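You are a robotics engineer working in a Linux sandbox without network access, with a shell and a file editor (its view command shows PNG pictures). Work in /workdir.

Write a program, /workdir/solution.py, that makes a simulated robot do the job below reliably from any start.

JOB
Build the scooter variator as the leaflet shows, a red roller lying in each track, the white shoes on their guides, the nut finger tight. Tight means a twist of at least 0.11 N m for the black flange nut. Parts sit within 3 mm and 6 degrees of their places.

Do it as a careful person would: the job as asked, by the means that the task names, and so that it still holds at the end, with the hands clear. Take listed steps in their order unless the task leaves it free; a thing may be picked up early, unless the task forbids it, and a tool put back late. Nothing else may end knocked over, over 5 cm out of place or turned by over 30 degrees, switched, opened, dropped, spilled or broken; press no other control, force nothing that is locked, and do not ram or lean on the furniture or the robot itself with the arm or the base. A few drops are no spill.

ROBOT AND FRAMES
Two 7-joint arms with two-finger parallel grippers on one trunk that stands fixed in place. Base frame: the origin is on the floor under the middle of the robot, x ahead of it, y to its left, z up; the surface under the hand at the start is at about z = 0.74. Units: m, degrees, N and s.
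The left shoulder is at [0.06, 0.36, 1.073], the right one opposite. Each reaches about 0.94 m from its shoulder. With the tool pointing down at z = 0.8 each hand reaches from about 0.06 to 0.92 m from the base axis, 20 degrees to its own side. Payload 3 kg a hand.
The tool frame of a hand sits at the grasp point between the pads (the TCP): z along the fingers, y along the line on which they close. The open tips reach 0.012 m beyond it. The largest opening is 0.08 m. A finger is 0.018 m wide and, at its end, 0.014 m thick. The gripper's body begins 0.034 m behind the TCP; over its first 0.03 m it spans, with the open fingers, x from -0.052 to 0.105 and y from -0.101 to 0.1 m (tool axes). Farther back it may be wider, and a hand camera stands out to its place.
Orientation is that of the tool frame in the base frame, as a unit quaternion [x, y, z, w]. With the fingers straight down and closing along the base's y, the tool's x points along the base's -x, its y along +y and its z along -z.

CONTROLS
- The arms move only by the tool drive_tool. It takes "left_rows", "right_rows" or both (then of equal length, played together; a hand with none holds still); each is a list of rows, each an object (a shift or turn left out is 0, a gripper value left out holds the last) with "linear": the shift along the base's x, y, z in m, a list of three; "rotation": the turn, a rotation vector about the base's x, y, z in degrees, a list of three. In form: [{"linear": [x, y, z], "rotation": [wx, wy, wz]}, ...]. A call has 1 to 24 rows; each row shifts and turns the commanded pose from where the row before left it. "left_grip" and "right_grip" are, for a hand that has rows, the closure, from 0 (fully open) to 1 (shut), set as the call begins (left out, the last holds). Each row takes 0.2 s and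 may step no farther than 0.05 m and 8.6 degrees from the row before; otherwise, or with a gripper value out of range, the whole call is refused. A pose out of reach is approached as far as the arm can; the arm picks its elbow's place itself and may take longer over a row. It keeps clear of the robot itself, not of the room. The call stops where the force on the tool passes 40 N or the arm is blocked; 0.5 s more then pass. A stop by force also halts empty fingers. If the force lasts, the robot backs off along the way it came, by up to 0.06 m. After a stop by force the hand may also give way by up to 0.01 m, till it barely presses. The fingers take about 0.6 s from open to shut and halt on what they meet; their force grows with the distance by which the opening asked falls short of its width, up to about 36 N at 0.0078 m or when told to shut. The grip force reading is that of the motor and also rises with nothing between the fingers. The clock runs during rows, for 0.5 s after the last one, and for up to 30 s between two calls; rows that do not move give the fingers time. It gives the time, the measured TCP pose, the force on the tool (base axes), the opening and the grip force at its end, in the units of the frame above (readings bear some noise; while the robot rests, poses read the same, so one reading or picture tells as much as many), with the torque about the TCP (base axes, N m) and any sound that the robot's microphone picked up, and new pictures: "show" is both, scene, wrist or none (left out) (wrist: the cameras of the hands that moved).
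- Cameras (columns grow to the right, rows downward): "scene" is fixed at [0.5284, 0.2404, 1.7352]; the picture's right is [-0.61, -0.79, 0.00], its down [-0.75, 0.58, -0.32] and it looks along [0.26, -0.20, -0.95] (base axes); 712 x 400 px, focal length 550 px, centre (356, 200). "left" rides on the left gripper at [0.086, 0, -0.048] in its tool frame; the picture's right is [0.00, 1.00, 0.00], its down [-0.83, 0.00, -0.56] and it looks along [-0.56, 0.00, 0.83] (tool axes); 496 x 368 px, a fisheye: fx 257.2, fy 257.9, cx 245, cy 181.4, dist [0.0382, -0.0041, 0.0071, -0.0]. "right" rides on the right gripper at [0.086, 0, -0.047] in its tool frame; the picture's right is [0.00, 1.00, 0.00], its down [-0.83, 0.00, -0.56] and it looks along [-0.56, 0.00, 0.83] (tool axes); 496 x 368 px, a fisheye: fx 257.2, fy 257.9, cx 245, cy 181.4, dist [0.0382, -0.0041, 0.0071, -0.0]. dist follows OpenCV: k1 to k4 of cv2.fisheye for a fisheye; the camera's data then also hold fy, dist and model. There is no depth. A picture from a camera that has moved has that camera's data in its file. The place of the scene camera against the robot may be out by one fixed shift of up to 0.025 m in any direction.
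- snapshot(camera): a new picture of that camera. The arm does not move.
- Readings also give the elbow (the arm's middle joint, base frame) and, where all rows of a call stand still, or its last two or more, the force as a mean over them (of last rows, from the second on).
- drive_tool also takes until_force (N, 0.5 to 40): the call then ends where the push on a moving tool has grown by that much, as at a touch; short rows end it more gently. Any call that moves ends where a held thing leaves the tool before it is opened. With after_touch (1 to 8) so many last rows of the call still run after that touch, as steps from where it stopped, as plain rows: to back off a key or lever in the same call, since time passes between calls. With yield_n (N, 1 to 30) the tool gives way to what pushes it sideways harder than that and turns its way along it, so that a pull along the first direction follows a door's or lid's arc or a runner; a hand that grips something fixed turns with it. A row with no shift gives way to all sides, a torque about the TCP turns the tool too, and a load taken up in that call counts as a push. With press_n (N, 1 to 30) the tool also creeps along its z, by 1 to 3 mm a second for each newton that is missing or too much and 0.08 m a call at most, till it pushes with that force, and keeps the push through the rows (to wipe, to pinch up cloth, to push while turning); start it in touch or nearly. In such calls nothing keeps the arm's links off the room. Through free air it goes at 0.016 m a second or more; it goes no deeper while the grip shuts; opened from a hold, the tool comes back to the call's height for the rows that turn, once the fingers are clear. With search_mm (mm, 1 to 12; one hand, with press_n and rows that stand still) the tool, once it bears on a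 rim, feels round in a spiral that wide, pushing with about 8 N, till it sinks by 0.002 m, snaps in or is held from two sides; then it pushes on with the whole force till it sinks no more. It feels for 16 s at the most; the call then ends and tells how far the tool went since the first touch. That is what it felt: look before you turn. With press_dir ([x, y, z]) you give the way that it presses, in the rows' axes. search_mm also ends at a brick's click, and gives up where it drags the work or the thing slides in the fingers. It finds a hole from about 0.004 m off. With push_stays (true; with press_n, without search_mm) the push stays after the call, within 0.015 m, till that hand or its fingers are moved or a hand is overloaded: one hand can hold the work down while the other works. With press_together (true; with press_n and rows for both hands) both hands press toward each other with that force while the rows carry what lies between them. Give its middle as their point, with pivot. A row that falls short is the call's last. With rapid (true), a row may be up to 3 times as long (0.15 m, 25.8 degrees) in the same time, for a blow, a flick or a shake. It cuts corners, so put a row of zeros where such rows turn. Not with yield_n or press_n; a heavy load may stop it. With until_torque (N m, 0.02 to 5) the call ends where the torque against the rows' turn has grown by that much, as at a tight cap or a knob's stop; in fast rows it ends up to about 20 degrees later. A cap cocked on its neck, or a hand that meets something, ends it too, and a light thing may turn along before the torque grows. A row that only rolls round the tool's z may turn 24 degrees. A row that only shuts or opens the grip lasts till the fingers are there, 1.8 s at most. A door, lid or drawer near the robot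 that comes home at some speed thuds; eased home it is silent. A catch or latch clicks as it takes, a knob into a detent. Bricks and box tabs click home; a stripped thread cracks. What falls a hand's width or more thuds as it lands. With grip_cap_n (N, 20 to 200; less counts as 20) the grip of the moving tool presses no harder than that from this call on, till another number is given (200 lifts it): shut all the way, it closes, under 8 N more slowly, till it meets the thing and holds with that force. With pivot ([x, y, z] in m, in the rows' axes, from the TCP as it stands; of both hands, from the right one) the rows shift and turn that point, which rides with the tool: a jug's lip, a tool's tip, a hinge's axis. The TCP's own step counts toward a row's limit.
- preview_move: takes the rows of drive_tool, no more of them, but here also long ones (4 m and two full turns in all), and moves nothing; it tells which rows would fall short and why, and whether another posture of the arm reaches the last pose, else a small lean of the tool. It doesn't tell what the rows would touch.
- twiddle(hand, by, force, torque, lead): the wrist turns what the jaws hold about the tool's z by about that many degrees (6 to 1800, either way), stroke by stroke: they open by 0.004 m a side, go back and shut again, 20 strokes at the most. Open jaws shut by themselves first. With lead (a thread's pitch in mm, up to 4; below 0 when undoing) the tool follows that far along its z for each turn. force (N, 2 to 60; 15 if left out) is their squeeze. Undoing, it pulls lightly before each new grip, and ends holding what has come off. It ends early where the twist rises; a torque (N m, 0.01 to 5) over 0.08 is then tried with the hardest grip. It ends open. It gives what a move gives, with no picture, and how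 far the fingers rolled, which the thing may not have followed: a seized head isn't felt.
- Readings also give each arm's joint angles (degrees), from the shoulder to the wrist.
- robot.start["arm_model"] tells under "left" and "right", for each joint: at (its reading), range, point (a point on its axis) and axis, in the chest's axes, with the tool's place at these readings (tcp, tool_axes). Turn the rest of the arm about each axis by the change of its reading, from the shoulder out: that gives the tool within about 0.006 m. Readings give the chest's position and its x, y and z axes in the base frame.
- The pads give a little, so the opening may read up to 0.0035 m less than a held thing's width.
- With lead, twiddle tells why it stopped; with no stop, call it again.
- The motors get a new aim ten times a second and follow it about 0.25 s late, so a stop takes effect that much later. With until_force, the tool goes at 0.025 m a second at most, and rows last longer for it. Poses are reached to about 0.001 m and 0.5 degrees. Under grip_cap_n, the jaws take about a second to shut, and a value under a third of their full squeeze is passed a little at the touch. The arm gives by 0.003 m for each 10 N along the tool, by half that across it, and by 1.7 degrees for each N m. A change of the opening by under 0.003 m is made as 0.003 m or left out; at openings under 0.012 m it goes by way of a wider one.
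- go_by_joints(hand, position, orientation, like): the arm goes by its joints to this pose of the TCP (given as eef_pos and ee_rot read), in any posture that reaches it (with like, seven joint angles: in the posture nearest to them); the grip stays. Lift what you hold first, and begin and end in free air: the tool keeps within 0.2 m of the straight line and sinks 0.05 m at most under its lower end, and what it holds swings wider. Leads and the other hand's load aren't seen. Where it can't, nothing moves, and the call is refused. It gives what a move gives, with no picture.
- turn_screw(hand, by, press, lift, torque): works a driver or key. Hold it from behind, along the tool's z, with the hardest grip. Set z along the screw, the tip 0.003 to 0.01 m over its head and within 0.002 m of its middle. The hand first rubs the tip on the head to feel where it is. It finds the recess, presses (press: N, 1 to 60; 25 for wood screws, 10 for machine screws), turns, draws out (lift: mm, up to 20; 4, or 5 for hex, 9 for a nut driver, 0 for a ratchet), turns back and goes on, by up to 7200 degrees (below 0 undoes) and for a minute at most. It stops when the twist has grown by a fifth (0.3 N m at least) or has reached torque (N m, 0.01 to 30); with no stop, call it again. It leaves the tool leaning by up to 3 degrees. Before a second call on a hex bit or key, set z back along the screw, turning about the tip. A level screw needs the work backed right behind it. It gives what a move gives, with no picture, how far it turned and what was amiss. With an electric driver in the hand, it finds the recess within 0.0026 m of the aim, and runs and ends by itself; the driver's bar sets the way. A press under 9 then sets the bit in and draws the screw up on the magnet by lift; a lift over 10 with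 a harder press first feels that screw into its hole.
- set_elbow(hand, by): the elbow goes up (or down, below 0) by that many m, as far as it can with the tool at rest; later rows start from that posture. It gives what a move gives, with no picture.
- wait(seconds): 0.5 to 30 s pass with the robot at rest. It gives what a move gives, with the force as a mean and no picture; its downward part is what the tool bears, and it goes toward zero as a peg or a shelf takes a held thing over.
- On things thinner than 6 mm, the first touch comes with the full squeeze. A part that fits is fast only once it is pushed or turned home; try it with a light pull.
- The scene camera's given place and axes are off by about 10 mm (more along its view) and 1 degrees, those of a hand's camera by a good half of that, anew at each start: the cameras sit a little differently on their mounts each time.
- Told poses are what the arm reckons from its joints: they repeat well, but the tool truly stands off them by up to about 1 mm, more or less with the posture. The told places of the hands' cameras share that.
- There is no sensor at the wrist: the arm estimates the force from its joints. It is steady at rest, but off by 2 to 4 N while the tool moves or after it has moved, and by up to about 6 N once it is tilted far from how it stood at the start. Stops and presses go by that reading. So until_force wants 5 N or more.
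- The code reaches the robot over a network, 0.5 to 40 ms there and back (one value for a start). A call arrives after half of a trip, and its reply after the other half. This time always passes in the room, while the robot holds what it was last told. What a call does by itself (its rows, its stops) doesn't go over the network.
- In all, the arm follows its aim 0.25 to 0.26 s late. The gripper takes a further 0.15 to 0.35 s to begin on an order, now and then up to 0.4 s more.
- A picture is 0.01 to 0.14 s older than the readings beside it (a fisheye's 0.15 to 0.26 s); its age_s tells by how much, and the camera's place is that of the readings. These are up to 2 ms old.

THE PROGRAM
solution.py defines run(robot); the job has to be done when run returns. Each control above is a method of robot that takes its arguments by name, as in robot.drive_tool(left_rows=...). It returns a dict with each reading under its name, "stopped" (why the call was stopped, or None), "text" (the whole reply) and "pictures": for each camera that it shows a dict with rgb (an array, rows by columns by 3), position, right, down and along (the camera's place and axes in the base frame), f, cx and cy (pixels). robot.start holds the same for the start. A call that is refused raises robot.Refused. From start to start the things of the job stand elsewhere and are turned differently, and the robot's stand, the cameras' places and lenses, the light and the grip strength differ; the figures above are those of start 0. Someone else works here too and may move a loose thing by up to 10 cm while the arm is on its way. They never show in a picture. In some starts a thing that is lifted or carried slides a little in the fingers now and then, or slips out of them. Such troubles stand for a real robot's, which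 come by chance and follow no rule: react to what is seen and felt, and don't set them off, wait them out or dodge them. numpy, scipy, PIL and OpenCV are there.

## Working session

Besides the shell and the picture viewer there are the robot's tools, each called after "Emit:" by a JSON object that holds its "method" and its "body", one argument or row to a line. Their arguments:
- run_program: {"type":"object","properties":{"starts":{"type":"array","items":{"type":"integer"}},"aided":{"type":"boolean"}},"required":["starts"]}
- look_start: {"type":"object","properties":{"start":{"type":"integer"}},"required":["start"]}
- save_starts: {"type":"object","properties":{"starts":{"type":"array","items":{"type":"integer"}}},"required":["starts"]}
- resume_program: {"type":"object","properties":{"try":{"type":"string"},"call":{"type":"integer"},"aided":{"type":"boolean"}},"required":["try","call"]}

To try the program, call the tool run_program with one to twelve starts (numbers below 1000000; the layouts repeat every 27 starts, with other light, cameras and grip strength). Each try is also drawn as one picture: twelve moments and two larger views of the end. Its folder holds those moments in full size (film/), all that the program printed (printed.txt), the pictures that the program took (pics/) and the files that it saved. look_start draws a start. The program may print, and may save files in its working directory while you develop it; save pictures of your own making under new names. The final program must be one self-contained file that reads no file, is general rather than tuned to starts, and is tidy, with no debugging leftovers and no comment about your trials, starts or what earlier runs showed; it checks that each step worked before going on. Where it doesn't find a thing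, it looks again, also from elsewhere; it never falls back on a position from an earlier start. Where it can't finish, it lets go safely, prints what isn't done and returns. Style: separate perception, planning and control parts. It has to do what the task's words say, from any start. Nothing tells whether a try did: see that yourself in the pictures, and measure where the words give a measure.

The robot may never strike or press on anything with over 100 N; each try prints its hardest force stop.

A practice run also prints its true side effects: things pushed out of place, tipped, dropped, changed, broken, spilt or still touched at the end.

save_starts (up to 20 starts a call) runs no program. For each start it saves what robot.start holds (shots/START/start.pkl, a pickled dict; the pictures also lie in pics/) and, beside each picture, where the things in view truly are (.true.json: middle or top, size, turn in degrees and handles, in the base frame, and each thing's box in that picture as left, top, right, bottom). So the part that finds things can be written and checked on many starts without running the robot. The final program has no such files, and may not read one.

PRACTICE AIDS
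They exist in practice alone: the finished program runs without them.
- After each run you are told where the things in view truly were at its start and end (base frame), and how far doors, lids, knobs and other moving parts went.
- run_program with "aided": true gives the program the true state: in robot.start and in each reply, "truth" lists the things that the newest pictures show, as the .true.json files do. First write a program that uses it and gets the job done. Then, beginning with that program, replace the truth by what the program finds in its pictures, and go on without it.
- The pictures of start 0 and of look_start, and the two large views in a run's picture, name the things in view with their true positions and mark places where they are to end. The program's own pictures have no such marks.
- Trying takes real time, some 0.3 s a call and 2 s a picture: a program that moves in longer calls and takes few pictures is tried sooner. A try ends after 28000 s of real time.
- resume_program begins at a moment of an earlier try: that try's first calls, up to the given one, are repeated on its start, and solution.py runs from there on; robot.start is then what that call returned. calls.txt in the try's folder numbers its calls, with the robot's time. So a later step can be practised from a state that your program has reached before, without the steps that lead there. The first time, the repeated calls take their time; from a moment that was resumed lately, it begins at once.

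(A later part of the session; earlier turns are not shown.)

```bash
cd /workdir; cat src/d_parts.py
```

```text
# ======================================================================================
# Perception: loose parts
# ======================================================================================

FAIR_MATCH, SURE_MATCH, CLEAR_MATCH, PLAIN_MATCH = 0.42, 0.55, 0.62, 0.72
TINTS = ("none", "hand", "wood", "blue", "gold", "red", "grey")
LEANING = -1


def chroma(image):
    """Logarithms of red and of blue over green, which hardly change with the light."""
    logs = np.log(cv2.GaussianBlur(image, (0, 0), 0.8) + 8)
    return logs[..., [0, 2]] - logs[..., [1]]


def wood_chroma(shots, fixture):
    """The bench's colour as this camera shows it, taken from a ring round the fixture."""
    ring = apply(fixture, [radius * heading(yaw) for radius in (105, 115, 125) for yaw in range(0, 360, 4)])
    samples = []
    for shot in shots:
        columns, rows = np.rint(shot.pixels(ring[shot.sees(ring)])).astype(int).T
        samples.append(chroma(shot.image)[rows, columns])
    samples = np.vstack(samples)
    return np.median(samples[samples[:, 0] - samples[:, 1] > 0.25], 0)


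@functools.lru_cache(maxsize=4)
def tints(shot):
    """Masks of the colour classes in a shot."""
    red, blue = np.moveaxis(chroma(shot.image) - shot.wood, -1, 0)
    return {"red": red > 0.3, "gold": (red < -0.07) & (blue < 0.03), "grey": (blue > 0.16) & (red < 0.02) & (red > -0.5),
            "wood": (np.abs(red + 0.3 * blue) < 0.06) & (np.abs(blue) < 0.15)}


def silhouette(shot, points, grow=0):
    """Mask of the convex outline of these points."""
    mask = np.zeros(shot.rgb.shape[:2], np.uint8)
    hull = cv2.convexHull(np.rint(np.clip(shot.pixels(points), -2000, 2000)).astype(np.int32))
    cv2.fillConvexPoly(mask, hull, 1)
    if grow:
        cv2.polylines(mask, [hull], True, 1, 2 * grow)
    return mask > 0


def solids(bodies):
    """(corner points, colour class) of all that makes up these posed shapes, lowest first."""
    found = [(apply(frame, points), tint) for shape, frame in bodies for points, tint in shape.solids]
    return sorted(found, key=lambda solid: (solid[1] == "hand", solid[0][:, 2].max()))


@functools.lru_cache(maxsize=4)
def foreseen(shot):
    """For each colour class, the mask of where known things show it."""
    labels = np.zeros(shot.rgb.shape[:2], int)
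    for points, tint in solids(shot.blockers):
        if shot.inside(shot.pixels(points), -40).any():
            labels[silhouette(shot, points, 2)] = TINTS.index(tint)
    return {tint: labels == k for k, tint in enumerate(TINTS)}


def patches(mask):
    """(middle pixel, mask) of each patch in a mask, largest first."""
    count, labels, stats, centres = cv2.connectedComponentsWithStats(
        cv2.morphologyEx(mask.astype(np.uint8), cv2.MORPH_OPEN, np.ones((2, 2))))
    for label in sorted(range(1, count), key=lambda label: -stats[label, cv2.CC_STAT_AREA]):
        if stats[label, cv2.CC_STAT_AREA] >= 15:
            yield centres[label], labels == label


class Part:
    """A part at rest: its pose, which of its kind's rests that is (or LEANING), and how well it was seen."""

    def __init__(self, kind, frame, rest=0, score=1.0):
        self.kind, self.pose, self.rest, self.score = kind, frame, rest, score

    @property
    def middle(self):
        return apply(self.pose, self.kind.middle)

    @property
    def points(self):
        return apply(self.pose, self.kind.shape.points)

    @property
    def anchor(self):
        """The point at which its colour shows. A standing sleeve mirrors the bench but for its top."""
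        return self.middle + (21 * UP if self.kind is SLEEVE and self.rest == 0 else 0)


def showing(shot, part):
    """(rows, columns) of pixels in which a part would show, and what share of it that is."""
    rows, columns = np.nonzero(silhouette(shot, part.points))
    rows, columns = rows[::1 + len(rows) // 600], columns[::1 + len(rows) // 600]
    toward = (shot.camera[:3, 3] - part.middle) / np.linalg.norm(shot.camera[:3, 3] - part.middle)
    front = part.middle + 0.6 * np.max((part.points - part.middle) @ toward) * toward
    seen = shot.sees(shot.on_plane(np.c_[columns, rows], front, toward), part.kind.shape)
    return (rows[seen], columns[seen]), seen.sum() / max(len(seen), 40)


def colour_fits(shot, part):
    """Whether the picture has the part's colour where it would show."""
    masks, (pixels, share) = tints(shot), showing(shot, part)
    if share < 0.5:
        return False
    around = masks["wood"] & ~silhouette(shot, part.points) & foreseen(shot)["none"]
    close = around & silhouette(shot, part.points, 12)
    if around.any():
        red, _, blue = (shot.image[pixels] / np.median(shot.image[close if close.sum() > 30 else around], 0)).T
        if part.kind is SHOE and np.percentile(blue, 90) < 1.7:
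            return False
        if part.kind is NUT and np.any(np.percentile(red, (15, 85)) > (0.6, 1.15)):
            return False
    if part.kind is PLATE:
        return np.mean(~masks["wood"][pixels]) > 0.6 and np.mean(masks["gold"][pixels]) > 0.2
    return np.mean(masks[part.kind.tint][pixels]) > (0.08 if part.kind is SLEEVE else 0.3)


def stands_free(shot, part):
    """Whether bare wood shows round the part, so that it is no piece of something unknown and larger."""
    ring = silhouette(shot, part.points, 6) & ~silhouette(shot, part.points, 2) & foreseen(shot)["none"]
    return np.sum(tints(shot)["wood"] & ring) >= 0.55 * ring.sum() - 10


def agreement(shots, shape, frame, span=0):
    return np.mean([shot.match(shape, frame, span)[0] or 0.0 for shot in shots])


def settle(shots, part):
    """The part refitted to the shots, as it lies: free to slide and turn on its level, or to lean."""
    shots, shape, frame = [shot.for_kind(part.kind) for shot in shots], part.kind.shape, part.pose
    if part.rest != LEANING:
        freedom = [4, 4, 0.2, FIXED, FIXED, 6 if part.kind.rests[part.rest][1] else FIXED]
    elif len(shots) == 1:
        freedom = [4, 4, 1, 6, 6, 6]
    else:
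        freedom, ray = [4, 4, 4, 6, 6, 6], shots[-1].camera[:3, 3] - part.middle
        frame = max((shifted(frame, step * ray / ray[2]) for step in np.arange(-14, 15, 2)),
                    key=lambda frame: agreement(shots[:1], shape, frame, 1))
    frame = refine(shots, shape, frame, pose(apply(frame, part.kind.middle)), freedom)
    return Part(part.kind, frame, part.rest, agreement(shots, shape, frame))


def attitudes(kind, rest):
    """Poses of a part that lies this way on a level through the origin."""
    if rest == LEANING:
        leans = [pose(rotation=turn(angle * heading(yaw))) for angle in (12, 24, 38) for yaw in range(0, 360, 60)]
        frames = [lean @ frame for k in range(len(kind.rests)) for frame in attitudes(kind, k)[::2] for lean in leans]
        return [shifted(frame, -apply(frame, kind.shape.points)[:, 2].min() * UP) for frame in frames]
    frame, symmetry = kind.rests[rest]
    return [pose(rotation=spin(yaw)) @ frame for yaw in np.arange(0, symmetry or 1, min(12, 200 / kind.radius))]


def readings(shots, pixel, kind, rest, level):
    """The parts of this kind, lying this way on a level, that would explain the last shot round a pixel."""
    shot, guesses = shots[-1], []
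    for frame in attitudes(kind, rest):
        anchor = Part(kind, frame, rest).anchor
        guesses.append(shifted(frame, shot.on_plane(pixel, anchor + level * UP) - anchor))
    span = int(shot.sharpness(guesses[0][:3, 3]) * (20 if kind is PLATE or kind is SLEEVE and rest else 11)) + 2
    for score, frame in scan(shot.for_kind(kind), kind.shape, guesses, span, kind.middle)[:8 if rest == LEANING else 3]:
        part = settle(shots, Part(kind, frame, rest)) if score > 0.25 else None
        if part and part.score > FAIR_MATCH and colour_fits(shot, part):
            part.score -= 0.15 * (kind.tint == "grey" and not stands_free(shot, part))
            yield part


def in_hand(shot, kind, expected, lifted):
    """The pose of a held part in the tool frame, and how well it fits.

    One picture hardly tells depth. Before the part is lifted its height is known, which tells how far
    it sits toward the camera; afterwards, what changes is put down to sliding along the fingers."""
    shots = [shot.for_kind(kind)]
    axes, start = shot.hand @ pose((0, 0, 7)), shot.hand @ expected
    score = functools.partial(agreement, shots, kind.shape)

    def best_of(slides, freedom):
        tried = [axes @ pose((x, 0, z), turn((0, swivel, 0))) @ invert(axes) @ start for x, z, swivel in slides]
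        fits = [refine(shots, kind.shape, frame, axes, freedom) for frame in sorted(tried, key=score)[-3:]]
        return max(fits, key=lambda frame: score(frame) - 0.01 * np.linalg.norm(frame[:3, 3] - start[:3, 3]))

    if not lifted:
        best = best_of(lattice(np.arange(-3, 3.1, 0.5), [0], [0]), [0.8, 0.25, 0.1, 0.3, 0.5, 0.7])
    else:
        best = refine(shots, kind.shape, start, axes, [0.15, 0.25, 0.15, 0.3, 0.3, 0.7])
        if score(best) < PLAIN_MATCH:
            slid = best_of(lattice((-2, 0, 2), np.arange(-4, 10.1, 0.5), range(-24, 25, 4)), [0.3, 0.25, 2, 0.4, 3, 0.7])
            best = slid if score(slid) > score(best) + 0.1 else best
    return invert(shot.hand) @ best, score(best)


def on_shaft(shot, fixture):
    """The nut as far as it has come down the shaft."""
    tried = [fixture @ pose((0, 0, z), spin(yaw)) for z in np.arange(67, SHAFT_TOP + 2) for yaw in range(0, 60, 6)]
    frame = max(tried, key=lambda frame: agreement([shot], NUT.shape, frame, 1))
    frame = refine([shot], NUT.shape, frame, frame, [0.2, 0.2, 1.5, FIXED, FIXED, 5])
    return Part(NUT, frame, score=agreement([shot], NUT.shape, frame))


def red_overlap(shot, part):
    """How well the red in a shot fills a roller's outline without spilling over it; None if it is hidden."""
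    pixels, share = showing(shot, part)
    red, outline = tints(shot)["red"], silhouette(shot, part.points, 3)
    spill = red & silhouette(shot, part.points, 9) & ~outline & ~foreseen(shot)["red"]
    return np.mean(red[pixels]) - 4 * spill.sum() / outline.sum() if share > 0.6 else None


def on_seat(shots, kind, frame):
    """The part that should be at this pose, refitted to the shots."""
    part = Part(kind, refine([shot.for_kind(kind) for shot in shots], kind.shape, frame, pose(apply(frame, kind.middle)),
                             [0.6, 0.6, 0.6, 0.7, 0.7, 2]))
    scores = [red_overlap(shot, part) if kind is ROLLER else shot.match(kind.shape, part.pose)[0] for shot in shots]
    part.score = np.mean([score for score in scores if score is not None] or [0.0])
    return part


def rack_under(shot, pixel, level):
    """The pose of the rack on which the roller at this pixel lies, or None."""
    spot = shot.on_plane(pixel, (level + RACK_TOP + 9) * UP) - (RACK_TOP + 9) * UP
    tried = [pose(spot + along * heading(yaw), spin(yaw)) for yaw in range(0, 180, 3) for along in range(-60, 61, 15)]
    fits = [refine([shot], RACK, frame, frame, [3, 3, FIXED, FIXED, FIXED, 2])
            for _, frame in scan(shot, RACK, tried, int(11 * shot.sharpness(spot)), RACK_TOP * UP)[:4]]
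    best = max(fits, key=lambda frame: agreement([shot], RACK, frame), default=None)
    return best if fits and agreement([shot], RACK, best) > 0.3 else None


# ======================================================================================
# Perception: the bench
# ======================================================================================


class Bench:
    """What is known of the bench: the fixture, the racks, the bare wood, the loose parts and the filled
    seats. upset holds the kinds of which a part may have fallen or been knocked."""

    STEP, HALF, LEAN = 2.0, 540.0, 1.9

    def __init__(self, fixture, base):
        self.fixture, self.base, self.level = fixture, base, fixture[2, 3]
        self.shape = fixture_shape(bearing((invert(fixture) @ base)[:3, 0]))
        self.racks, self.parts, self.seated, self.upset = [], [], [], set()
        ticks = np.arange(-self.HALF, self.HALF + self.STEP, self.STEP)
        self.cells = fixture[:3, 3] + np.stack([*np.meshgrid(ticks, ticks, indexing="ij"), np.zeros((len(ticks),) * 2)], -1)
        self.seen, self.wood = np.zeros((2, len(ticks), len(ticks)), bool)

    def cell(self, points):
        index = np.rint((np.asarray(points)[..., :2] - self.cells[0, 0, :2]) / self.STEP).astype(int)
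        return tuple(np.moveaxis(np.clip(index, 0, len(self.cells) - 1), -1, 0))

    def distances(self, point):
        return np.hypot(self.cells[:, :1, 0] - point[0], self.cells[:1, :, 1] - point[1])

    def spread(self, values, by):
        """Per cell, the largest of the values within this distance."""
        size = 2 * round(by / self.STEP) + 1
        return cv2.dilate(values, cv2.getStructuringElement(cv2.MORPH_ELLIPSE if by < 16 else cv2.MORPH_RECT, (size, size)))

    def of_kind(self, kind):
        return [part for part in self.parts if part.kind is kind]

    def bodies(self):
        """(shape, pose) of all that stays in its place."""
        return ([(self.shape, self.fixture)] + [(RACK, frame) for frame in self.racks]
                + [(seat.kind.shape, self.fixture @ seat.pose) for seat in self.seated])

    def relief(self, bodies):
        """Per cell, the height of these posed shapes over the bench."""
        heights = np.zeros(self.wood.shape, np.float32)
        for points, _ in solids(bodies):
            corners = np.rint(16 * (points[:, 1::-1] - self.cells[0, 0, 1::-1]) / self.STEP).astype(np.int32)
            cv2.fillConvexPoly(heights, cv2.convexHull(corners), points[:, 2].max() - self.level, shift=4)
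        return heights

    def top(self):
        """The cells of the bench top: those within the outline of all the wood seen."""
        mask = np.zeros(self.wood.shape, np.uint8)
        if self.wood.any():
            cv2.fillConvexPoly(mask, cv2.convexHull(cv2.findNonZero(self.wood.astype(np.uint8))), 1)
        return mask > 0

    def under(self, part):
        """The cells that a part hides, or may hide in a slanting view."""
        return self.top() & (self.distances(part.middle) < part.kind.radius + 20)

    def heights(self, without=None):
        """Per cell, the height over the bench of the known things, and that of the unknown ones.
        Whatever stands behind the bare wood is taken for a leaflet that leans back."""
        known = self.relief(self.bodies() + [(part.kind.shape, part.pose) for part in self.parts if part is not without])
        explained = (self.spread(known, 20) > 0) | (without is not None and self.under(without))
        foreign = (self.seen & self.top() & ~self.wood & ~explained).astype(np.uint8)
        foreign = cv2.morphologyEx(foreign, cv2.MORPH_OPEN, np.ones((11, 11)))
        back = np.where(self.wood | (known > 0), self.cells[..., 0], -np.inf).max(0)
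        back = np.where(back > self.fixture[0, 3] + BASE_HALF, back, np.inf)
        back = sliding_window_view(np.pad(back, 2, "edge"), 5).min(-1)
        behind = self.cells[..., 0] - back
        return known, np.where(behind > 0, 8 + self.LEAN * behind, 35.0 * foreign).astype(np.float32)

    def take(self, part):
        """Notes that a part has been lifted off."""
        self.parts.remove(part)
        self.wood |= self.under(part) & (self.cells[..., 0] < part.middle[0] + part.kind.radius)

    def add(self, part):
        """Notes a part, unless one that was seen better stands in its place."""
        rivals = [other for other in self.parts
                  if gap(other.middle, part.middle) < 0.6 * (other.kind.radius + part.kind.radius)]
        if all(part.score >= other.score for other in rivals):
            self.parts = [other for other in self.parts if other not in rivals] + [part]

    def supports(self, shot, pixel, height):
        """The levels on which something can lie that shows at this pixel, at a height over its support."""
        relief = self.relief(self.bodies())
        return [self.level + top for top in (0, RACK_TOP, BASE_TOP, WALL_TOP, RIM_TOP, PLATE_TOP) if np.any(
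            abs(relief[self.distances(shot.on_plane(pixel, (self.level + top + height) * UP)) < 8] - top) < 0.5)]

    def identify(self, shots, pixel, kinds):
        """The part that best explains the last shot round a pixel, and agrees with the others; or None.
        Unless its kind has been upset, a part counts as tipped over only where that fits far better."""
        found = [(FAIR_MATCH, None)]

        def consider(kind, rest, doubt):
            for level in self.supports(shots[-1], pixel, Part(kind, attitudes(kind, max(rest, 0))[0], rest).anchor[2]):
                found.extend((part.score - doubt + 0.02 * (level > self.level), part)
                             for part in readings(shots, pixel, kind, rest, level))

        def best():
            return max(found, key=lambda item: item[0])

        for kind in kinds:
            consider(kind, 0, 0)
        for kind in kinds:
            for rest in range(1, len(kind.rests)) if best()[0] < PLAIN_MATCH or kind in self.upset else ():
                consider(kind, rest, 0.02 if kind in self.upset else 0.2)
        for kind in kinds:
            if best()[0] < CLEAR_MATCH and kind in self.upset and shots[-1].sharpness(shots[-1].on_plane(pixel, self.level * UP)) > 1:
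                consider(kind, LEANING, 0.12)
        return best()[1]

    def find_racks(self, shot):
        for pixel, _ in patches(tints(shot)["red"]):
            place = shot.on_plane(pixel, (self.level + RACK_TOP + 9) * UP)
            if self._is_on_bench(shot, place) and self.relief(self.bodies())[self.cell(place)] == 0:
                self.racks += [frame for frame in [rack_under(shot, pixel, self.level)] if frame is not None]

    def map_wood(self, shot):
        pixels = shot.pixels(self.cells)
        rays = self.cells - shot.camera[:3, 3]
        fresh = shot.inside(pixels, 3) & (-rays[..., 2] > 0.4 * np.linalg.norm(rays, axis=-1))
        columns, rows = np.rint(pixels[fresh]).astype(int).T
        bare, free = np.zeros_like(fresh), foreseen(shot)["none"] | foreseen(shot)["wood"]
        bare[fresh] = (tints(shot)["wood"] & free)[rows, columns]
        fresh[fresh] = free[rows, columns]
        count, labels, stats, _ = cv2.connectedComponentsWithStats(
            cv2.morphologyEx(bare.astype(np.uint8), cv2.MORPH_OPEN, np.ones((6, 6))))
        self.wood |= (labels > 0) & (stats[labels, cv2.CC_STAT_AREA] > (90 / self.STEP) ** 2)
        self.seen |= fresh

    def observe(self, shot):
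        """Takes in a shot: maps the wood, forgets the parts that are gone and looks for new ones."""
        self.map_wood(shot)
        hidden = foreseen(shot)["hand"].copy()
        for part in sorted(self.parts, key=lambda part: np.linalg.norm(part.middle - shot.camera[:3, 3])):
            outline = silhouette(shot, part.points)
            in_view = showing(shot, part)[1] > 0.9 and (outline & hidden).sum() < 0.1 * outline.sum()
            if in_view and shot.sharpness(part.middle) > 0.6 and not colour_fits(shot, part):
                self.parts.remove(part)
            elif part.score > CLEAR_MATCH:
                hidden |= silhouette(shot, part.points, 3)
        for tint in ("gold", "red", "grey"):
            kinds = [kind for kind in KINDS if kind.tint == tint]
            left = tints(shot)[tint] & ~hidden & ~foreseen(shot)[tint]
            hidden |= self._search(shot, left if self.upset.intersection(kinds) else
                                   left & (foreseen(shot)["none"] | foreseen(shot)["wood"]), kinds)

    def _search(self, shot, left, kinds):
        """Notes the parts that the patches of a mask belong to; returns the mask of these parts."""
        taken = np.zeros_like(left)
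        for pixel, patch in patches(left):
            place = shot.on_plane(pixel, (self.level + 10) * UP)
            area = np.sum(patch & ~taken) / shot.sharpness(place) ** 2
            likely = [kind for kind in kinds if 0.3 < area / kind.radius ** 2 < 10]
            part = self.identify([shot], pixel, likely) if likely and self._is_on_bench(shot, place) else None
            if part and self.top()[self.cell(part.middle)]:
                self.add(part)
                taken |= silhouette(shot, part.points, 3)
                if np.sum(patch & taken) >= 15:
                    taken |= self._search(shot, patch & ~taken, kinds)
        return taken

    def _is_on_bench(self, shot, place):
        """Whether a place lies amid the bare wood, and near enough for this shot to show a part there."""
        ring = self.cell(place + np.array([radius * heading(yaw) for radius in (30, 55) for yaw in range(0, 360, 20)]))
        return (shot.sharpness(place) > 0.6 and shot.inside(shot.pixels(place), 0) and self.top()[self.cell(place)]
                and gap(place, self.fixture[:3, 3]) < self.HALF - 30 and self.wood[ring].sum() >= 0.3 * self.seen[ring].sum())
```

```bash
cd /workdir; cat src/e_plan.py
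```

```text
# ======================================================================================
# Planning: reach, clearance, grasps and ways
# ======================================================================================

DOWN = np.diag([-1.0, 1.0, -1.0])
NEVER, UNSURE = np.inf, 60.0
LEAST_TILT, MOST_TILT = -34, 52


def tool(position, yaw, tilt=0, toward=0):
    """A tool pose: fingers down, turned by yaw, then tilted so that they point toward a heading."""
    return pose(position, turn(-tilt * heading(toward + 90)) @ spin(yaw) @ DOWN)


def backed(frame, distance):
    """The tool pose drawn back along its fingers."""
    return frame @ pose((0, 0, -distance))


def lowest_tip(frame):
    return frame[..., 2, 3] + FINGER_TIP * frame[..., 2, 2] - 9 * abs(frame[..., 2, 0])


def body_points():
    """Points on the palm, the box behind it, the camera on its mast and the wrist's housing."""
    across, narrow = np.linspace(-105, 105, 17), (-20, -7, 7, 20)
    return np.vstack([lattice((-23, -8, 8, 23), across, [-34]), lattice((-30, 30), across, [-60]),
                      lattice((-34, 34), across, [-95]), lattice((-52, -40), narrow, [-44]), lattice([-54], narrow, (-65, -88))]
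                     + [lattice([x], narrow, [z]) for x, z in ((45, -76), (60, -68), (76, -57), (86, -52), (95, -47), (106, -62))]
                     + [62 * heading(yaw) + z * UP for yaw in range(0, 360, 30) for z in (-108, -160)])


BODY = body_points()


@functools.lru_cache(maxsize=None)
def hand_points(opening):
    """Points all over the side of the hand that can meet something, in the tool frame."""
    sections = (9, 0, 14.5, FINGER_TIP), (9, 0, 14.5, -4), (10, 14, 24, -6), (12, 24, 31, -16)
    return np.vstack([BODY] + [lattice(np.linspace(-x, x, 5), side * (opening / 2 + np.linspace(inner, outer, 4)), [z])
                               for (x, inner, outer, z), side in itertools.product(sections, (-1, 1))])


class Reach:
    """What one arm can reach, and the way its tool takes between two poses. Takes stacks of poses too."""

    WRIST, OFFSET, EASY, LIMIT = 207.0, 88.0, 696.0, 711.0

    def __init__(self, side, chest):
        self.side = side
        sign = 1 if side == "left" else -1
        self.shoulder = chest + (60, 360 * sign, 0)
        self.mid_roll = -45 * sign

    def wrist(self, frame):
        axis = frame[..., :3, 2]
        back = frame[..., :3, 3] - self.WRIST * axis
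        inward = np.cross(axis, np.cross(self.shoulder - back, axis))
        return back + self.OFFSET * inward / np.linalg.norm(inward, axis=-1, keepdims=True)

    def stretch(self, frame):
        return np.linalg.norm(self.wrist(frame) - self.shoulder, axis=-1)

    def roll(self, frame):
        """The tool's yaw, lean aside, from the middle of the wrist's range."""
        x, z = frame[..., :3, 0], frame[..., :3, 2]
        level = x[..., :2] + x[..., 2:] * z[..., :2] / (1.001 - z[..., 2:])
        return wrap(bearing(-level) - bearing(frame[..., :3, 3] - self.shoulder) - self.mid_roll)

    def yaw(self, frame):
        """The tool's yaw as the wrist would wind to it."""
        return bearing(frame[..., :3, 3] - self.shoulder) + self.mid_roll + self.roll(frame)

    def cost(self, frame):
        stretch, roll = self.stretch(frame), abs(self.roll(frame))
        cost = (np.maximum(0, stretch - self.EASY) / 6) ** 2 + (np.maximum(0, roll - 130) / 20) ** 2
        return np.where((stretch > self.LIMIT) | (roll > 154), NEVER, cost)

    def way(self, start, end, stride=35, swing=8):
        """Poses from start (left out) to end, a row apart."""
        lean_a, lean_b = (turn_vector(turn_onto(-UP, frame[:3, 2])) for frame in (start, end))
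        yaw_a, yaw_b, shift = self.yaw(start), self.yaw(end), end[:3, 3] - start[:3, 3]
        count = int(max(np.linalg.norm(shift) / stride, (abs(yaw_b - yaw_a) + np.linalg.norm(lean_b - lean_a)) / swing)) + 1
        return [pose(start[:3, 3] + shift * t, turn(lean_a + (lean_b - lean_a) * t) @ spin(yaw_a + (yaw_b - yaw_a) * t) @ DOWN)
                for t in np.arange(1, count) / count] + [end]


class Room:
    """The free space over the bench, leaving out the part that is being handled."""

    def __init__(self, bench, without=None):
        self.bench = bench
        known, unknown = bench.heights(without)
        self.maps = bench.level + np.array([np.maximum(bench.spread(known, a), bench.spread(unknown, b))
                                            for a, b in ((0, 0), (7, 0), (7, 8), (14, 8))])
        self.tight, self.wide = self.maps[0], bench.spread(self.maps[0], 48)

    def headroom(self, frame, points, loose=False):
        """The least height of the hand's points over what lies under them, or near them if loose.
        The points on the hand's body are far apart, and each stands for a wider patch."""
        layer, points = (points[:, 2] < -30) + 2 * loose, apply(frame, points)
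        return np.min(points[..., 2] - self.maps[(layer, *self.bench.cell(points))], -1)

    def cost(self, reach, frames, points, so_far=0.0):
        """The cost so far plus that of each tool pose in a stack, for reach and clearance."""
        wrist = reach.wrist(frames)
        costs = np.where(wrist[:, 2] - 65 > self.wide[self.bench.cell(wrist)], so_far + reach.cost(frames), NEVER)
        left = costs < NEVER
        costs[left] += np.where(self.headroom(frames[left], points) < 1.5, NEVER, 0)
        left = costs < NEVER
        costs[left] += 0.2 * np.clip(6 - self.headroom(frames[left], points, True), 0, 10)
        return costs

    def entry_cost(self, reach, frames, opening, so_far=0.0):
        """The same for open fingers that come up to each pose along their length."""
        costs = self.cost(reach, frames, hand_points(opening), so_far)
        for back in (12, 24, 60):
            left = costs < NEVER
            costs[left] = np.maximum(costs[left], self.cost(reach, backed(frames[left], back), hand_points(opening), so_far))
        return costs

    def route(self, reach, start, end, points):
        """Poses to pass from start to end, no higher over the bench than it takes to clear all."""
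        way = np.array([start] + reach.way(start, end, 12, 5))
        levels = np.maximum(way[:, 2, 3] + 14 - self.headroom(way, points, True), min(start[2, 3], end[2, 3]))
        levels[[0, -1]] = np.maximum(levels[[0, -1]], (start[2, 3], end[2, 3]))
        apart = np.abs(np.subtract.outer(np.arange(len(way)), np.arange(len(way))))
        way[:, 2, 3] = (levels - 14 * np.maximum(apart - 3, 0)).max(1)
        return [*way[:-1:3], way[-1], end]


class Grasp:
    """A way to hold a part: the fingers close along a direction, on either side of a point.

    tips is the height of the finger tips over that point, offset the distance by which the point
    sits toward the camera, and tilt the turn that lifts the camera. cant lifts one finger and skew
    turns both about the vertical; the part gives way to these two as the fingers shut."""

    def __init__(self, part, closing, width, point, tips, tilt=0, offset=0, cant=0, skew=0):
        self.kind, self.part_pose, self.width = part.kind, part.pose, width
        self.tilt, self.offset, self.cant, self.skew = tilt, offset, cant, skew
        self.opening = width + 12 + round(abs(skew) / 4)
        self.awkwardness = abs(tilt) / 12 + abs(cant) / 4 + abs(skew) / 6 + 15 * abs(closing[2]) + max(0, tips) / 2
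        across = np.cross(UP, closing) / np.hypot(*closing[:2])
        square = pose(rotation=np.c_[across, closing, np.cross(across, closing)] @ turn((0, tilt, 0)))
        square[:3, 3] = point - apply(square, (offset, 0, 5))
        square[2, 3] += point[2] + tips - lowest_tip(square)
        self.held = invert(square) @ part.pose
        self.pose = pose(point, spin(skew) @ turn(cant * across)) @ pose(-point) @ square

    def is_square(self):
        """Whether nothing wider than meant comes between the fingers."""
        x, y, z = apply(self.held, self.kind.shape.points).T
        return not np.any((abs(x) < 9) & (z < FINGER_TIP) & (abs(y) > self.width / 2 + 1))

    def aim_at(self, part):
        """Follows the part to where it has been found to lie."""
        off = invert(part.pose) @ self.part_pose
        part_pose = part.pose @ self.kind.equal(bearing(off[:3, 0]), off[2, 2] < 0)
        self.pose, self.part_pose = part_pose @ invert(self.part_pose) @ self.pose, part_pose


def fitting_grasps(part):
    """The ways to hold a part, lying the usual way, that leave its lower portion free to go in."""
    directions, width, _ = part.kind.pinches[0]
    tips = {SLEEVE: 9, ROLLER: -2.5, PLATE: 2.5, SHOE: 0.5, NUT: -2}[part.kind]
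    if part.kind is ROLLER:
        styles = [(0, offset, cant) for offset in (-4.5, 4.5) for cant in (0, 3, -3, 6, -6, 9, -9)]
    else:
        styles = [(tilt,) for tilt in ((0,) if part.kind is NUT else (0, 6, -6, 12, -12, 18, -18))]
    return [Grasp(part, part.pose[:3, :3] @ direction, width, part.middle, tips, *style)
            for direction in directions for style in styles]


def moving_grasps(part, styles):
    """The ways to hold a part, however it lies, in these styles: (depth, tilt, offset, cant, skew).
    The finger tips go down by depth from its middle; on a round side they have to pass that."""
    found, heights = [], part.points[:, 2]
    for directions, width, height in part.kind.pinches:
        point, is_round = apply(part.pose, height * UP), len(directions) > 6
        for closing, (depth, *style) in itertools.product(np.array(directions) @ part.pose[:3, :3].T, styles):
            tips = max(-depth, heights.min() + 2.8 + (width / 2 + 21) * abs(closing[2]) - point[2])
            if abs(closing[2]) < 0.55 and tips < (-2 if is_round else heights.max() - 4 - point[2]):
                if not (is_round and any(style[3:])):
                    found.append(Grasp(part, closing, width, point, tips, *style))
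    return [grasp for grasp in found if grasp.is_square()]


CARRYING = list(itertools.product([7], (0, 10, -10, 20, -20, 28, 36, 44), [0], [0], (0, 10, -10, 20, -20)))
CRAMPED = list(itertools.product((7, 3, -1, -4), (0, 16, -16, 32, -32), (0, 6, -6), (0, 12, -12), (0, 16, -16)))
TURNING = [(7, MOST_TILT, offset) for offset in (0, 4, 8)]


def releases(kind, held):
    """(cost, rest, tool pose) for each way to let go of a held part so that it comes to lie at the origin.
    Where there is no sure way, it is the least unsure one."""
    ways = []
    for rest, (frame, _) in enumerate(kind.rests):
        up, back = frame[2, :3], -held[2, :3]
        like = held @ kind.equal(bearing(back) - bearing(up), up[2] * back[2] < -1e-3)
        up = like[:3, :3] @ up
        tilt = np.clip(bearing((-up[2], up[0])), LEAST_TILT, MOST_TILT)
        cant = np.clip(np.degrees(up[1]), -4, 4)
        hand_up = turn((0, -tilt, 0)) @ turn((cant, 0, 0)) @ -UP
        lean = angle_between(up, hand_up)
        hand = pose(rotation=frame[:3, :3] @ like[:3, :3].T @ turn_onto(hand_up, up))
        hand[:3, 3] = apply(frame, kind.middle) - apply(hand @ like, kind.middle)
        hand[2, 3] -= apply(hand @ like, kind.shape.points)[:, 2].min()
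        drop = max(0, 2 - apply(hand, hand_points(30))[:, 2].min())
        sure = lean < (kind.basin if rest == 0 else min(kind.basin, 12)) and drop < kind.basin / 3
        ways.append(((4 * lean + 6 * drop) / kind.basin + UNSURE * (not sure), rest, shifted(hand, drop * UP)))
    return [way for way in ways if way[0] < UNSURE] or [min(ways, key=lambda way: way[0])]


class Seat:
    """A part's place in the variator, in the pulley's frame.

    narrows are the heights over the seat at which the part has to be lined up with something, floor
    the lowest level to which the finger tips may go. The part is lowered toward the height depth,
    and is in if it comes within slack of that. equals are the turns of the part, in its own frame,
    that leave it just as well seated."""

    TRACK_FINGERS = 23.0

    def __init__(self, kind, yaw=0):
        self.kind, self.yaw = kind, yaw
        position, rotation, self.narrows, self.floor, self.depth, self.slack = {
            SLEEVE: ((0, 0, 33), (0, 0, 0), (SHAFT_TOP - 12,), 47.0, -2.5, 6.0),
            ROLLER: ((26.0, 0, 38.0), (90, 0, 0), (20.0,), 46.3, 0.0, 1.3),
            PLATE: ((0, 0, 54), (0, 0, 0), (SHAFT_TOP - 54, GUIDE_TOP - 55), 0.0, -2.5, 5.5),
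            SHOE: ((40.1, 0, 50.3), (0, 0, 0), (GUIDE_TOP - 50.3,), 0.0, -3.5, 6.0),
            NUT: ((0, 0, 68.3), (0, 0, 0), (SHAFT_TOP - 68.3,), 0.0, 6.7, 4.5)}[kind]
        self.pose = pose(rotation=spin(yaw)) @ pose(position, turn(rotation))
        self.entry = self.narrows[0]
        self.equals = np.array([kind.equal(angle, flipped) for flipped in (False, True)[:1 + (kind is ROLLER)]
                                for angle in range(0, 360, kind.period or (3 if kind is ROLLER else 15))])

    def holds(self, frame):
        """Whether a part at this pose sits right."""
        off = invert(self.pose) @ frame
        twist = abs(wrap(bearing(off[:3, 0]), self.kind.period)) if self.kind in (PLATE, SHOE) else 0
        return (np.linalg.norm(apply(off, self.kind.middle) - self.kind.middle) < 2.2
                and max(angle_between(off[:3, 2], UP), twist) < 5)

    def tool_pose(self, fixture, equal, held, height=0):
        """The tool pose that holds the part at a height over the seat, as far as the fingers may go down.
        Over a track, the fingers keep between the shaft and the guides."""
        frame = pose(height * UP) @ self.pose @ equal @ invert(held)
        frame[..., 2, 3] += np.maximum(0, self.floor - lowest_tip(frame))
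        if self.kind is ROLLER:
            radius = (frame[..., :3, 3] + 9 * frame[..., :3, 2]) @ heading(self.yaw)
            frame = shifted(frame, np.multiply.outer(self.TRACK_FINGERS - radius, heading(self.yaw)))
        return fixture @ frame

    def cost(self, fixture, frames, held):
        """How ill each tool pose in a stack suits this seat."""
        local = invert(fixture @ pose(rotation=spin(self.yaw))) @ frames
        tilt, inward = np.degrees(np.arccos(np.clip(-local[:, 2, 2], -1, 1))), local[:, 0, 0] < 0
        if self.kind is ROLLER:
            radius = (local @ held)[:, 0, 3]
            return np.where((tilt < 10) & (radius > 25.7) & (radius < 33), tilt / 5 + 0.5 * inward, NEVER)
        if self.kind is SHOE:
            return 3.0 * inward
        askew = (tilt > 2) | (np.hypot(local[:, 0, 3], local[:, 1, 3]) > 2)
        return np.where(askew & (self.kind is NUT), NEVER, 0.5 * (1 + frames[:, 0, 0]))


class Planner:
    """Chooses viewpoints, grasps, and places to set a part down within the fitting hand's reach.
    It keeps away from the tool poses at which a grasp has come to nothing."""

    def __init__(self, bench, fitter, helper):
        self.bench, self.fitter, self.helper = bench, fitter, helper
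        self.letdowns = []

    def tries(self, part):
        return sum(gap(frame[:3, 3], part.middle) < 15 for frame in self.letdowns)

    def viewpoint(self, reach, here, mount, target, distance):
        """(cost, tool pose) from which the camera looks steeply down on a target."""
        yaws, tilts = np.array(list(itertools.product(range(0, 360, 20), (34, 22, 10)))).T
        frames = np.array([pose(rotation=spin(yaw) @ DOWN @ turn((0, tilt, 0))) for yaw, tilt in zip(yaws, tilts)])
        frames[:, :3, 3] = target - apply(frames @ mount, [(0, 0, distance)])[:, 0]
        frames[:, 2, 3] += np.maximum(0, 16 - Room(self.bench).headroom(frames, hand_points(80), True))
        costs = (reach.cost(frames) + (34 - tilts) / 8 + abs(reach.yaw(frames) - reach.yaw(here)) / 200
                 + np.linalg.norm(frames[:, :3, 3] - here[:3, 3], axis=1) / 400)
        return costs.min(), frames[costs.argmin()]

    def picks(self, reach, room, grasps):
        """(cost, grasp) for those of the grasps that this arm can make, best first."""
        found = []
        for opening in {grasp.opening for grasp in grasps}:
            alike = [grasp for grasp in grasps if grasp.opening == opening]
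            frames = np.array([grasp.pose for grasp in alike])
            costs = room.entry_cost(reach, frames, opening)
            for frame in self.letdowns:
                off = invert(frame) @ frames
                costs += 6 * (np.linalg.norm(off[:, :3, 3], axis=1) < 12) * (np.trace(off, axis1=1, axis2=2) > 3.9)
            found += [(cost + grasp.awkwardness, grasp) for cost, grasp in zip(costs, alike) if cost < NEVER]
        return sorted(found, key=lambda item: item[0])

    def seating(self, room, seat, held):
        """(cost, equal): the best of the seat's equal turns for a part held this way."""
        frames = seat.tool_pose(self.bench.fixture, seat.equals, held)
        costs = room.cost(self.fitter, frames, BODY, seat.cost(self.bench.fixture, frames, held))
        return costs.min(), seat.equals[costs.argmin()]

    def fitting(self, part, seat):
        """(cost, grasp) with which the fitting hand can take the part straight to its seat."""
        room, best = Room(self.bench, part), (NEVER, None)
        for cost, grasp in self.picks(self.fitter, room, fitting_grasps(part) if part.rest == 0 else []):
            if cost < best[0]:
                cost += self.seating(room, seat, grasp.held)[0]
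            if cost < best[0]:
                best = cost, grasp
        return best

    def spots(self, room, part):
        """A stack of poses on free places within the fitting hand's reach, and their costs."""
        bench = self.bench
        bare = (bench.wood | bench.under(part)) & (room.tight < bench.level + 1)
        margin = cv2.distanceTransform(bare.astype(np.uint8), cv2.DIST_L2, 5) * bench.STEP - part.kind.radius
        found = [(gap(place, part.middle) / 80 + max(0, 45 - free) / 20, pose(place, spin(yaw)))
                 for place, free in zip(bench.cells[::8, ::8].reshape(-1, 3), margin[::8, ::8].ravel())
                 if free > 14 and self.fitter.stretch(tool(place + 15 * UP, 0)) < Reach.EASY for yaw in range(0, 360, 30)]
        return np.reshape([spot for _, spot in found], (-1, 4, 4)), np.array([cost for cost, _ in found])

    def prospects(self, room, seat, rest, spots):
        """For each spot, the cost of the next step with a part that lies there this way:
        fitting it, or else turning it over."""
        kind = seat.kind
        part = Part(kind, kind.rests[rest][0], rest)
        if rest == 0:
            steps = [(grasp.awkwardness + self.seating(room, seat, grasp.held)[0], self.fitter, grasp)
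                     for grasp in fitting_grasps(part)]
        else:
            steps = [(grasp.awkwardness + cost, reach, grasp) for grasp in moving_grasps(part, TURNING)
                     for cost, after, _ in releases(kind, grasp.held)
                     if cost < UNSURE and kind.quarter_turns(after) < kind.quarter_turns(rest)
                     for reach in (self.fitter, self.helper)]
        costs = [room.entry_cost(reach, spots @ grasp.pose, grasp.opening + 4, cost)
                 for cost, reach, grasp in sorted(steps, key=lambda step: round(step[0], 2))[:10]]
        return np.min(costs + [np.full(len(spots), NEVER)], 0)

    def landing(self, room, part, seat, holds):
        """(reach, grasp, tool pose, part): the best of these holds (cost, reach, grasp, held), where
        to let go with it, and how the part will then lie; or None."""
        kind, best, prospects = part.kind, (NEVER, None), {}
        spots, spot_costs = self.spots(room, part)
        ways = [(cost + extra + 20 * kind.quarter_turns(rest), reach, grasp, held, rest, frame)
                for cost, reach, grasp, held in holds for extra, rest, frame in releases(kind, held)]
        for cost, reach, grasp, held, rest, frame in sorted(ways, key=lambda way: way[0]):
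            if cost + 1.5 > best[0] or len(spots) == 0:
                break
            if rest not in prospects:
                prospects[rest] = spot_costs + self.prospects(room, seat, rest, spots)
            frames = spots @ frame
            costs = cost + prospects[rest] + abs(reach.yaw(frames) - reach.yaw(part.pose @ invert(held))) / 120
            costs = room.cost(reach, frames, hand_points(grasp.opening), np.where(costs < best[0], costs, NEVER))
            if costs.min() < best[0]:
                k = costs.argmin()
                best = costs[k], (reach, grasp, frames[k], Part(kind, spots[k] @ kind.rests[rest][0], rest))
        return best[1]

    def ferrying(self, part, seat):
        """The landing for a part that can't be fitted as it lies."""
        room = Room(self.bench, part)
        for styles in (CARRYING + (TURNING if part.rest != 0 else []), CRAMPED):
            grasps, holds = moving_grasps(part, styles), {}
            for reach in (self.helper, self.fitter):
                for cost, grasp in self.picks(reach, room, grasps):
                    outcome = tuple(rest for _, rest, _ in releases(part.kind, grasp.held)) if grasp.tilt == MOST_TILT else ()
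                    holds.setdefault((reach.side, grasp.tilt, grasp.offset, grasp.width, outcome), (cost, reach, grasp, grasp.held))
            plan = self.landing(room, part, seat, holds.values())
            if plan is not None:
                return plan
        return None

    def next_move(self, parts, seat):
        """(reach, part, grasp, landing) for the part that is best taken next, or None.
        Without a landing, the part goes straight to the seat."""
        def rank(option):
            cost, _, part = option
            in_the_way = gap(part.middle, self.bench.fixture[:3, 3]) < 60
            return not in_the_way, self.tries(part), part.score < SURE_MATCH, cost, part.rest != 0, -part.score

        for _, grasp, part in sorted([(*self.fitting(part, seat), part) for part in parts], key=rank):
            if grasp is not None:
                return self.fitter, part, grasp, None
            plan = self.ferrying(part, seat)
            if plan is not None:
                return plan[0], part, plan[1], plan[2:]
        return None

    def on_flats(self, nut):
        """The grasp on the nut that leaves the wrist most room to turn it."""
        return min(fitting_grasps(nut), key=lambda grasp: abs(self.fitter.roll(grasp.pose) - 30))
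```

```bash
cd /workdir; cat src/f_control.py; 
```

```text
# ======================================================================================
# Control: one hand
# ======================================================================================


class Setback(Exception):
    """A step didn't work this time."""


class Hand:
    """Moves one arm, works its fingers and takes its camera's pictures.

    While it holds a part, grasp is the way it took it and held the part's pose in the tool frame."""

    SPAN = 80.0
    STILL = {"linear": [0, 0, 0]}

    def __init__(self, robot, side):
        self.robot, self.side, self.reply = robot, side, robot.start
        self.reach = Reach(side, 1000 * np.array(robot.start["chest position"]))
        self.told_mount = invert(self.pose) @ Picture(robot.start["pictures"][side]).told
        self.mount = self.wood = None
        self.grasp = self.held = self.held_width = None

    def _read(self, name):
        return np.array(self.reply[f"{self.side}_{name}"], float)

    @property
    def pose(self):
        return pose(1000 * self._read("eef_pos"), Rotation.from_quat(self._read("ee_rot")).as_matrix())

    @property
    def opening(self):
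        return 1000 * float(self._read("gripper_width"))

    @property
    def points(self):
        """Points on the hand and on what it holds, in the tool frame."""
        own = hand_points(round(self.opening))
        return np.vstack([own, apply(self.held, self.grasp.kind.shape.points)]) if self.grasp else own

    def _call(self, control, **arguments):
        try:
            self.reply = control(**arguments)
        except self.robot.Refused as refusal:
            raise Setback(f"the robot refused a move ({refusal})") from refusal
        return self.reply["stopped"] or ""

    def drive(self, rows, opening=None, **options):
        """One call of the drive; returns why it stopped short, if it did."""
        if opening is not None:
            options[f"{self.side}_grip"] = float(np.clip(1 - opening / self.SPAN, 0, 1))
        stopped = self._call(self.robot.drive_tool, **{f"{self.side}_rows": rows}, **options)
        if self.grasp and (self.opening < self.held_width - 3 or "left the tool" in stopped):
            name, self.grasp = self.grasp.kind.name, None
            raise Setback(f"the {name} slipped out of the fingers")
        return stopped

    def rows(self, frames, stride):
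        rows, here = [], self.pose
        for frame in frames:
            if np.linalg.norm(frame - here) > 1e-6:
                for there in self.reach.way(here, frame, stride):
                    rows.append({"linear": ((there[:3, 3] - here[:3, 3]) / 1000).tolist(),
                                 "rotation": turn_vector(there[:3, :3] @ here[:3, :3].T).tolist()})
                    here = there
        return rows + [self.STILL]

    def move(self, *frames, opening=None):
        """Goes through free air by way of these poses; gently, with a part in hand."""
        for left in (frames, frames[-1:], frames[-1:]):
            rows = self.rows(left, 20 if self.grasp else 40)
            for first in range(0, len(rows), 24):
                if self.drive(rows[first:first + 24], opening):
                    raise Setback(f"the {self.side} hand was stopped on its way")
            short = np.linalg.norm(self.pose[:3, 3] - frames[-1][:3, 3])
            if short < 4:
                return
        if short > 8:
            raise Setback(f"the {self.side} hand fell short of its aim")

    def rise(self, height):
        self.move(shifted(self.pose, height * UP))

    def hold_at(self, frame, within=0.6):
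        """Goes to a pose nearby and trims what the arm is off by."""
        for _ in range(2):
            if np.linalg.norm(self.pose[:3, 3] - frame[:3, 3]) < within and np.linalg.norm(
                    turn_vector(self.pose[:3, :3] @ frame[:3, :3].T)) < 0.6:
                break
            self.move(frame)

    def feel(self, frame, force=8, stride=5):
        """Goes slowly to a pose; returns whether it got there without a touch."""
        stride = max(stride, np.linalg.norm(frame[:3, 3] - self.pose[:3, 3]) / 20)
        rows = self.rows([frame], stride)
        return not any(self.drive(rows[first:first + 24], until_force=force) for first in range(0, len(rows), 24))

    def search(self, width, force=10):
        """Presses the held part down, feeling round for the way in."""
        self.drive([self.STILL] * 2, press_n=force, search_mm=width, press_dir=[0, 0, -1])

    def set_opening(self, opening):
        self.grasp = None
        self.drive([self.STILL] * 3, opening)

    def grip(self, grasp, held):
        """Shuts the fingers on a part; the opening tells whether they have it."""
        self.drive([self.STILL] * 4, 0)
        if not grasp.width - 2.5 < self.opening < grasp.width + 0.7:
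            raise Setback(f"the fingers missed the {grasp.kind.name}")
        self.grasp, self.held, self.held_width = grasp, held, self.opening

    def look(self):
        self.drive([self.STILL], show="wrist")
        data = self.reply["pictures"][self.side]
        return Shot(data, Picture(data).told @ invert(self.told_mount), self.opening, self.mount, self.wood)

    def twiddle(self, by, torque, lead):
        """Turns what is between the fingers and lets it go; returns whether it came to turn that hard."""
        self.grasp = None
        stopped = self._call(self.robot.twiddle, hand=self.side, by=by, force=20, torque=torque, lead=lead)
        return "torque asked" in stopped or "too hard" in stopped

    def wrench(self, by, squeeze):
        """Grips the flats between the fingers and turns them clockwise; returns whether they stood
        so fast that they pried the fingers apart."""
        self.drive([self.STILL] * 7, 0, grip_cap_n=squeeze)
        shut = self.opening
        for _ in range(by // 15):
            self.drive([{"rotation": [0, 0, -2.5]}] * 6 + [self.STILL] * 2)
            if self.opening > shut + 0.7:
                break
        pried = self.opening - shut
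        self.drive([self.STILL] * 3, shut + 12, grip_cap_n=200)
        return pried > 0.7
```

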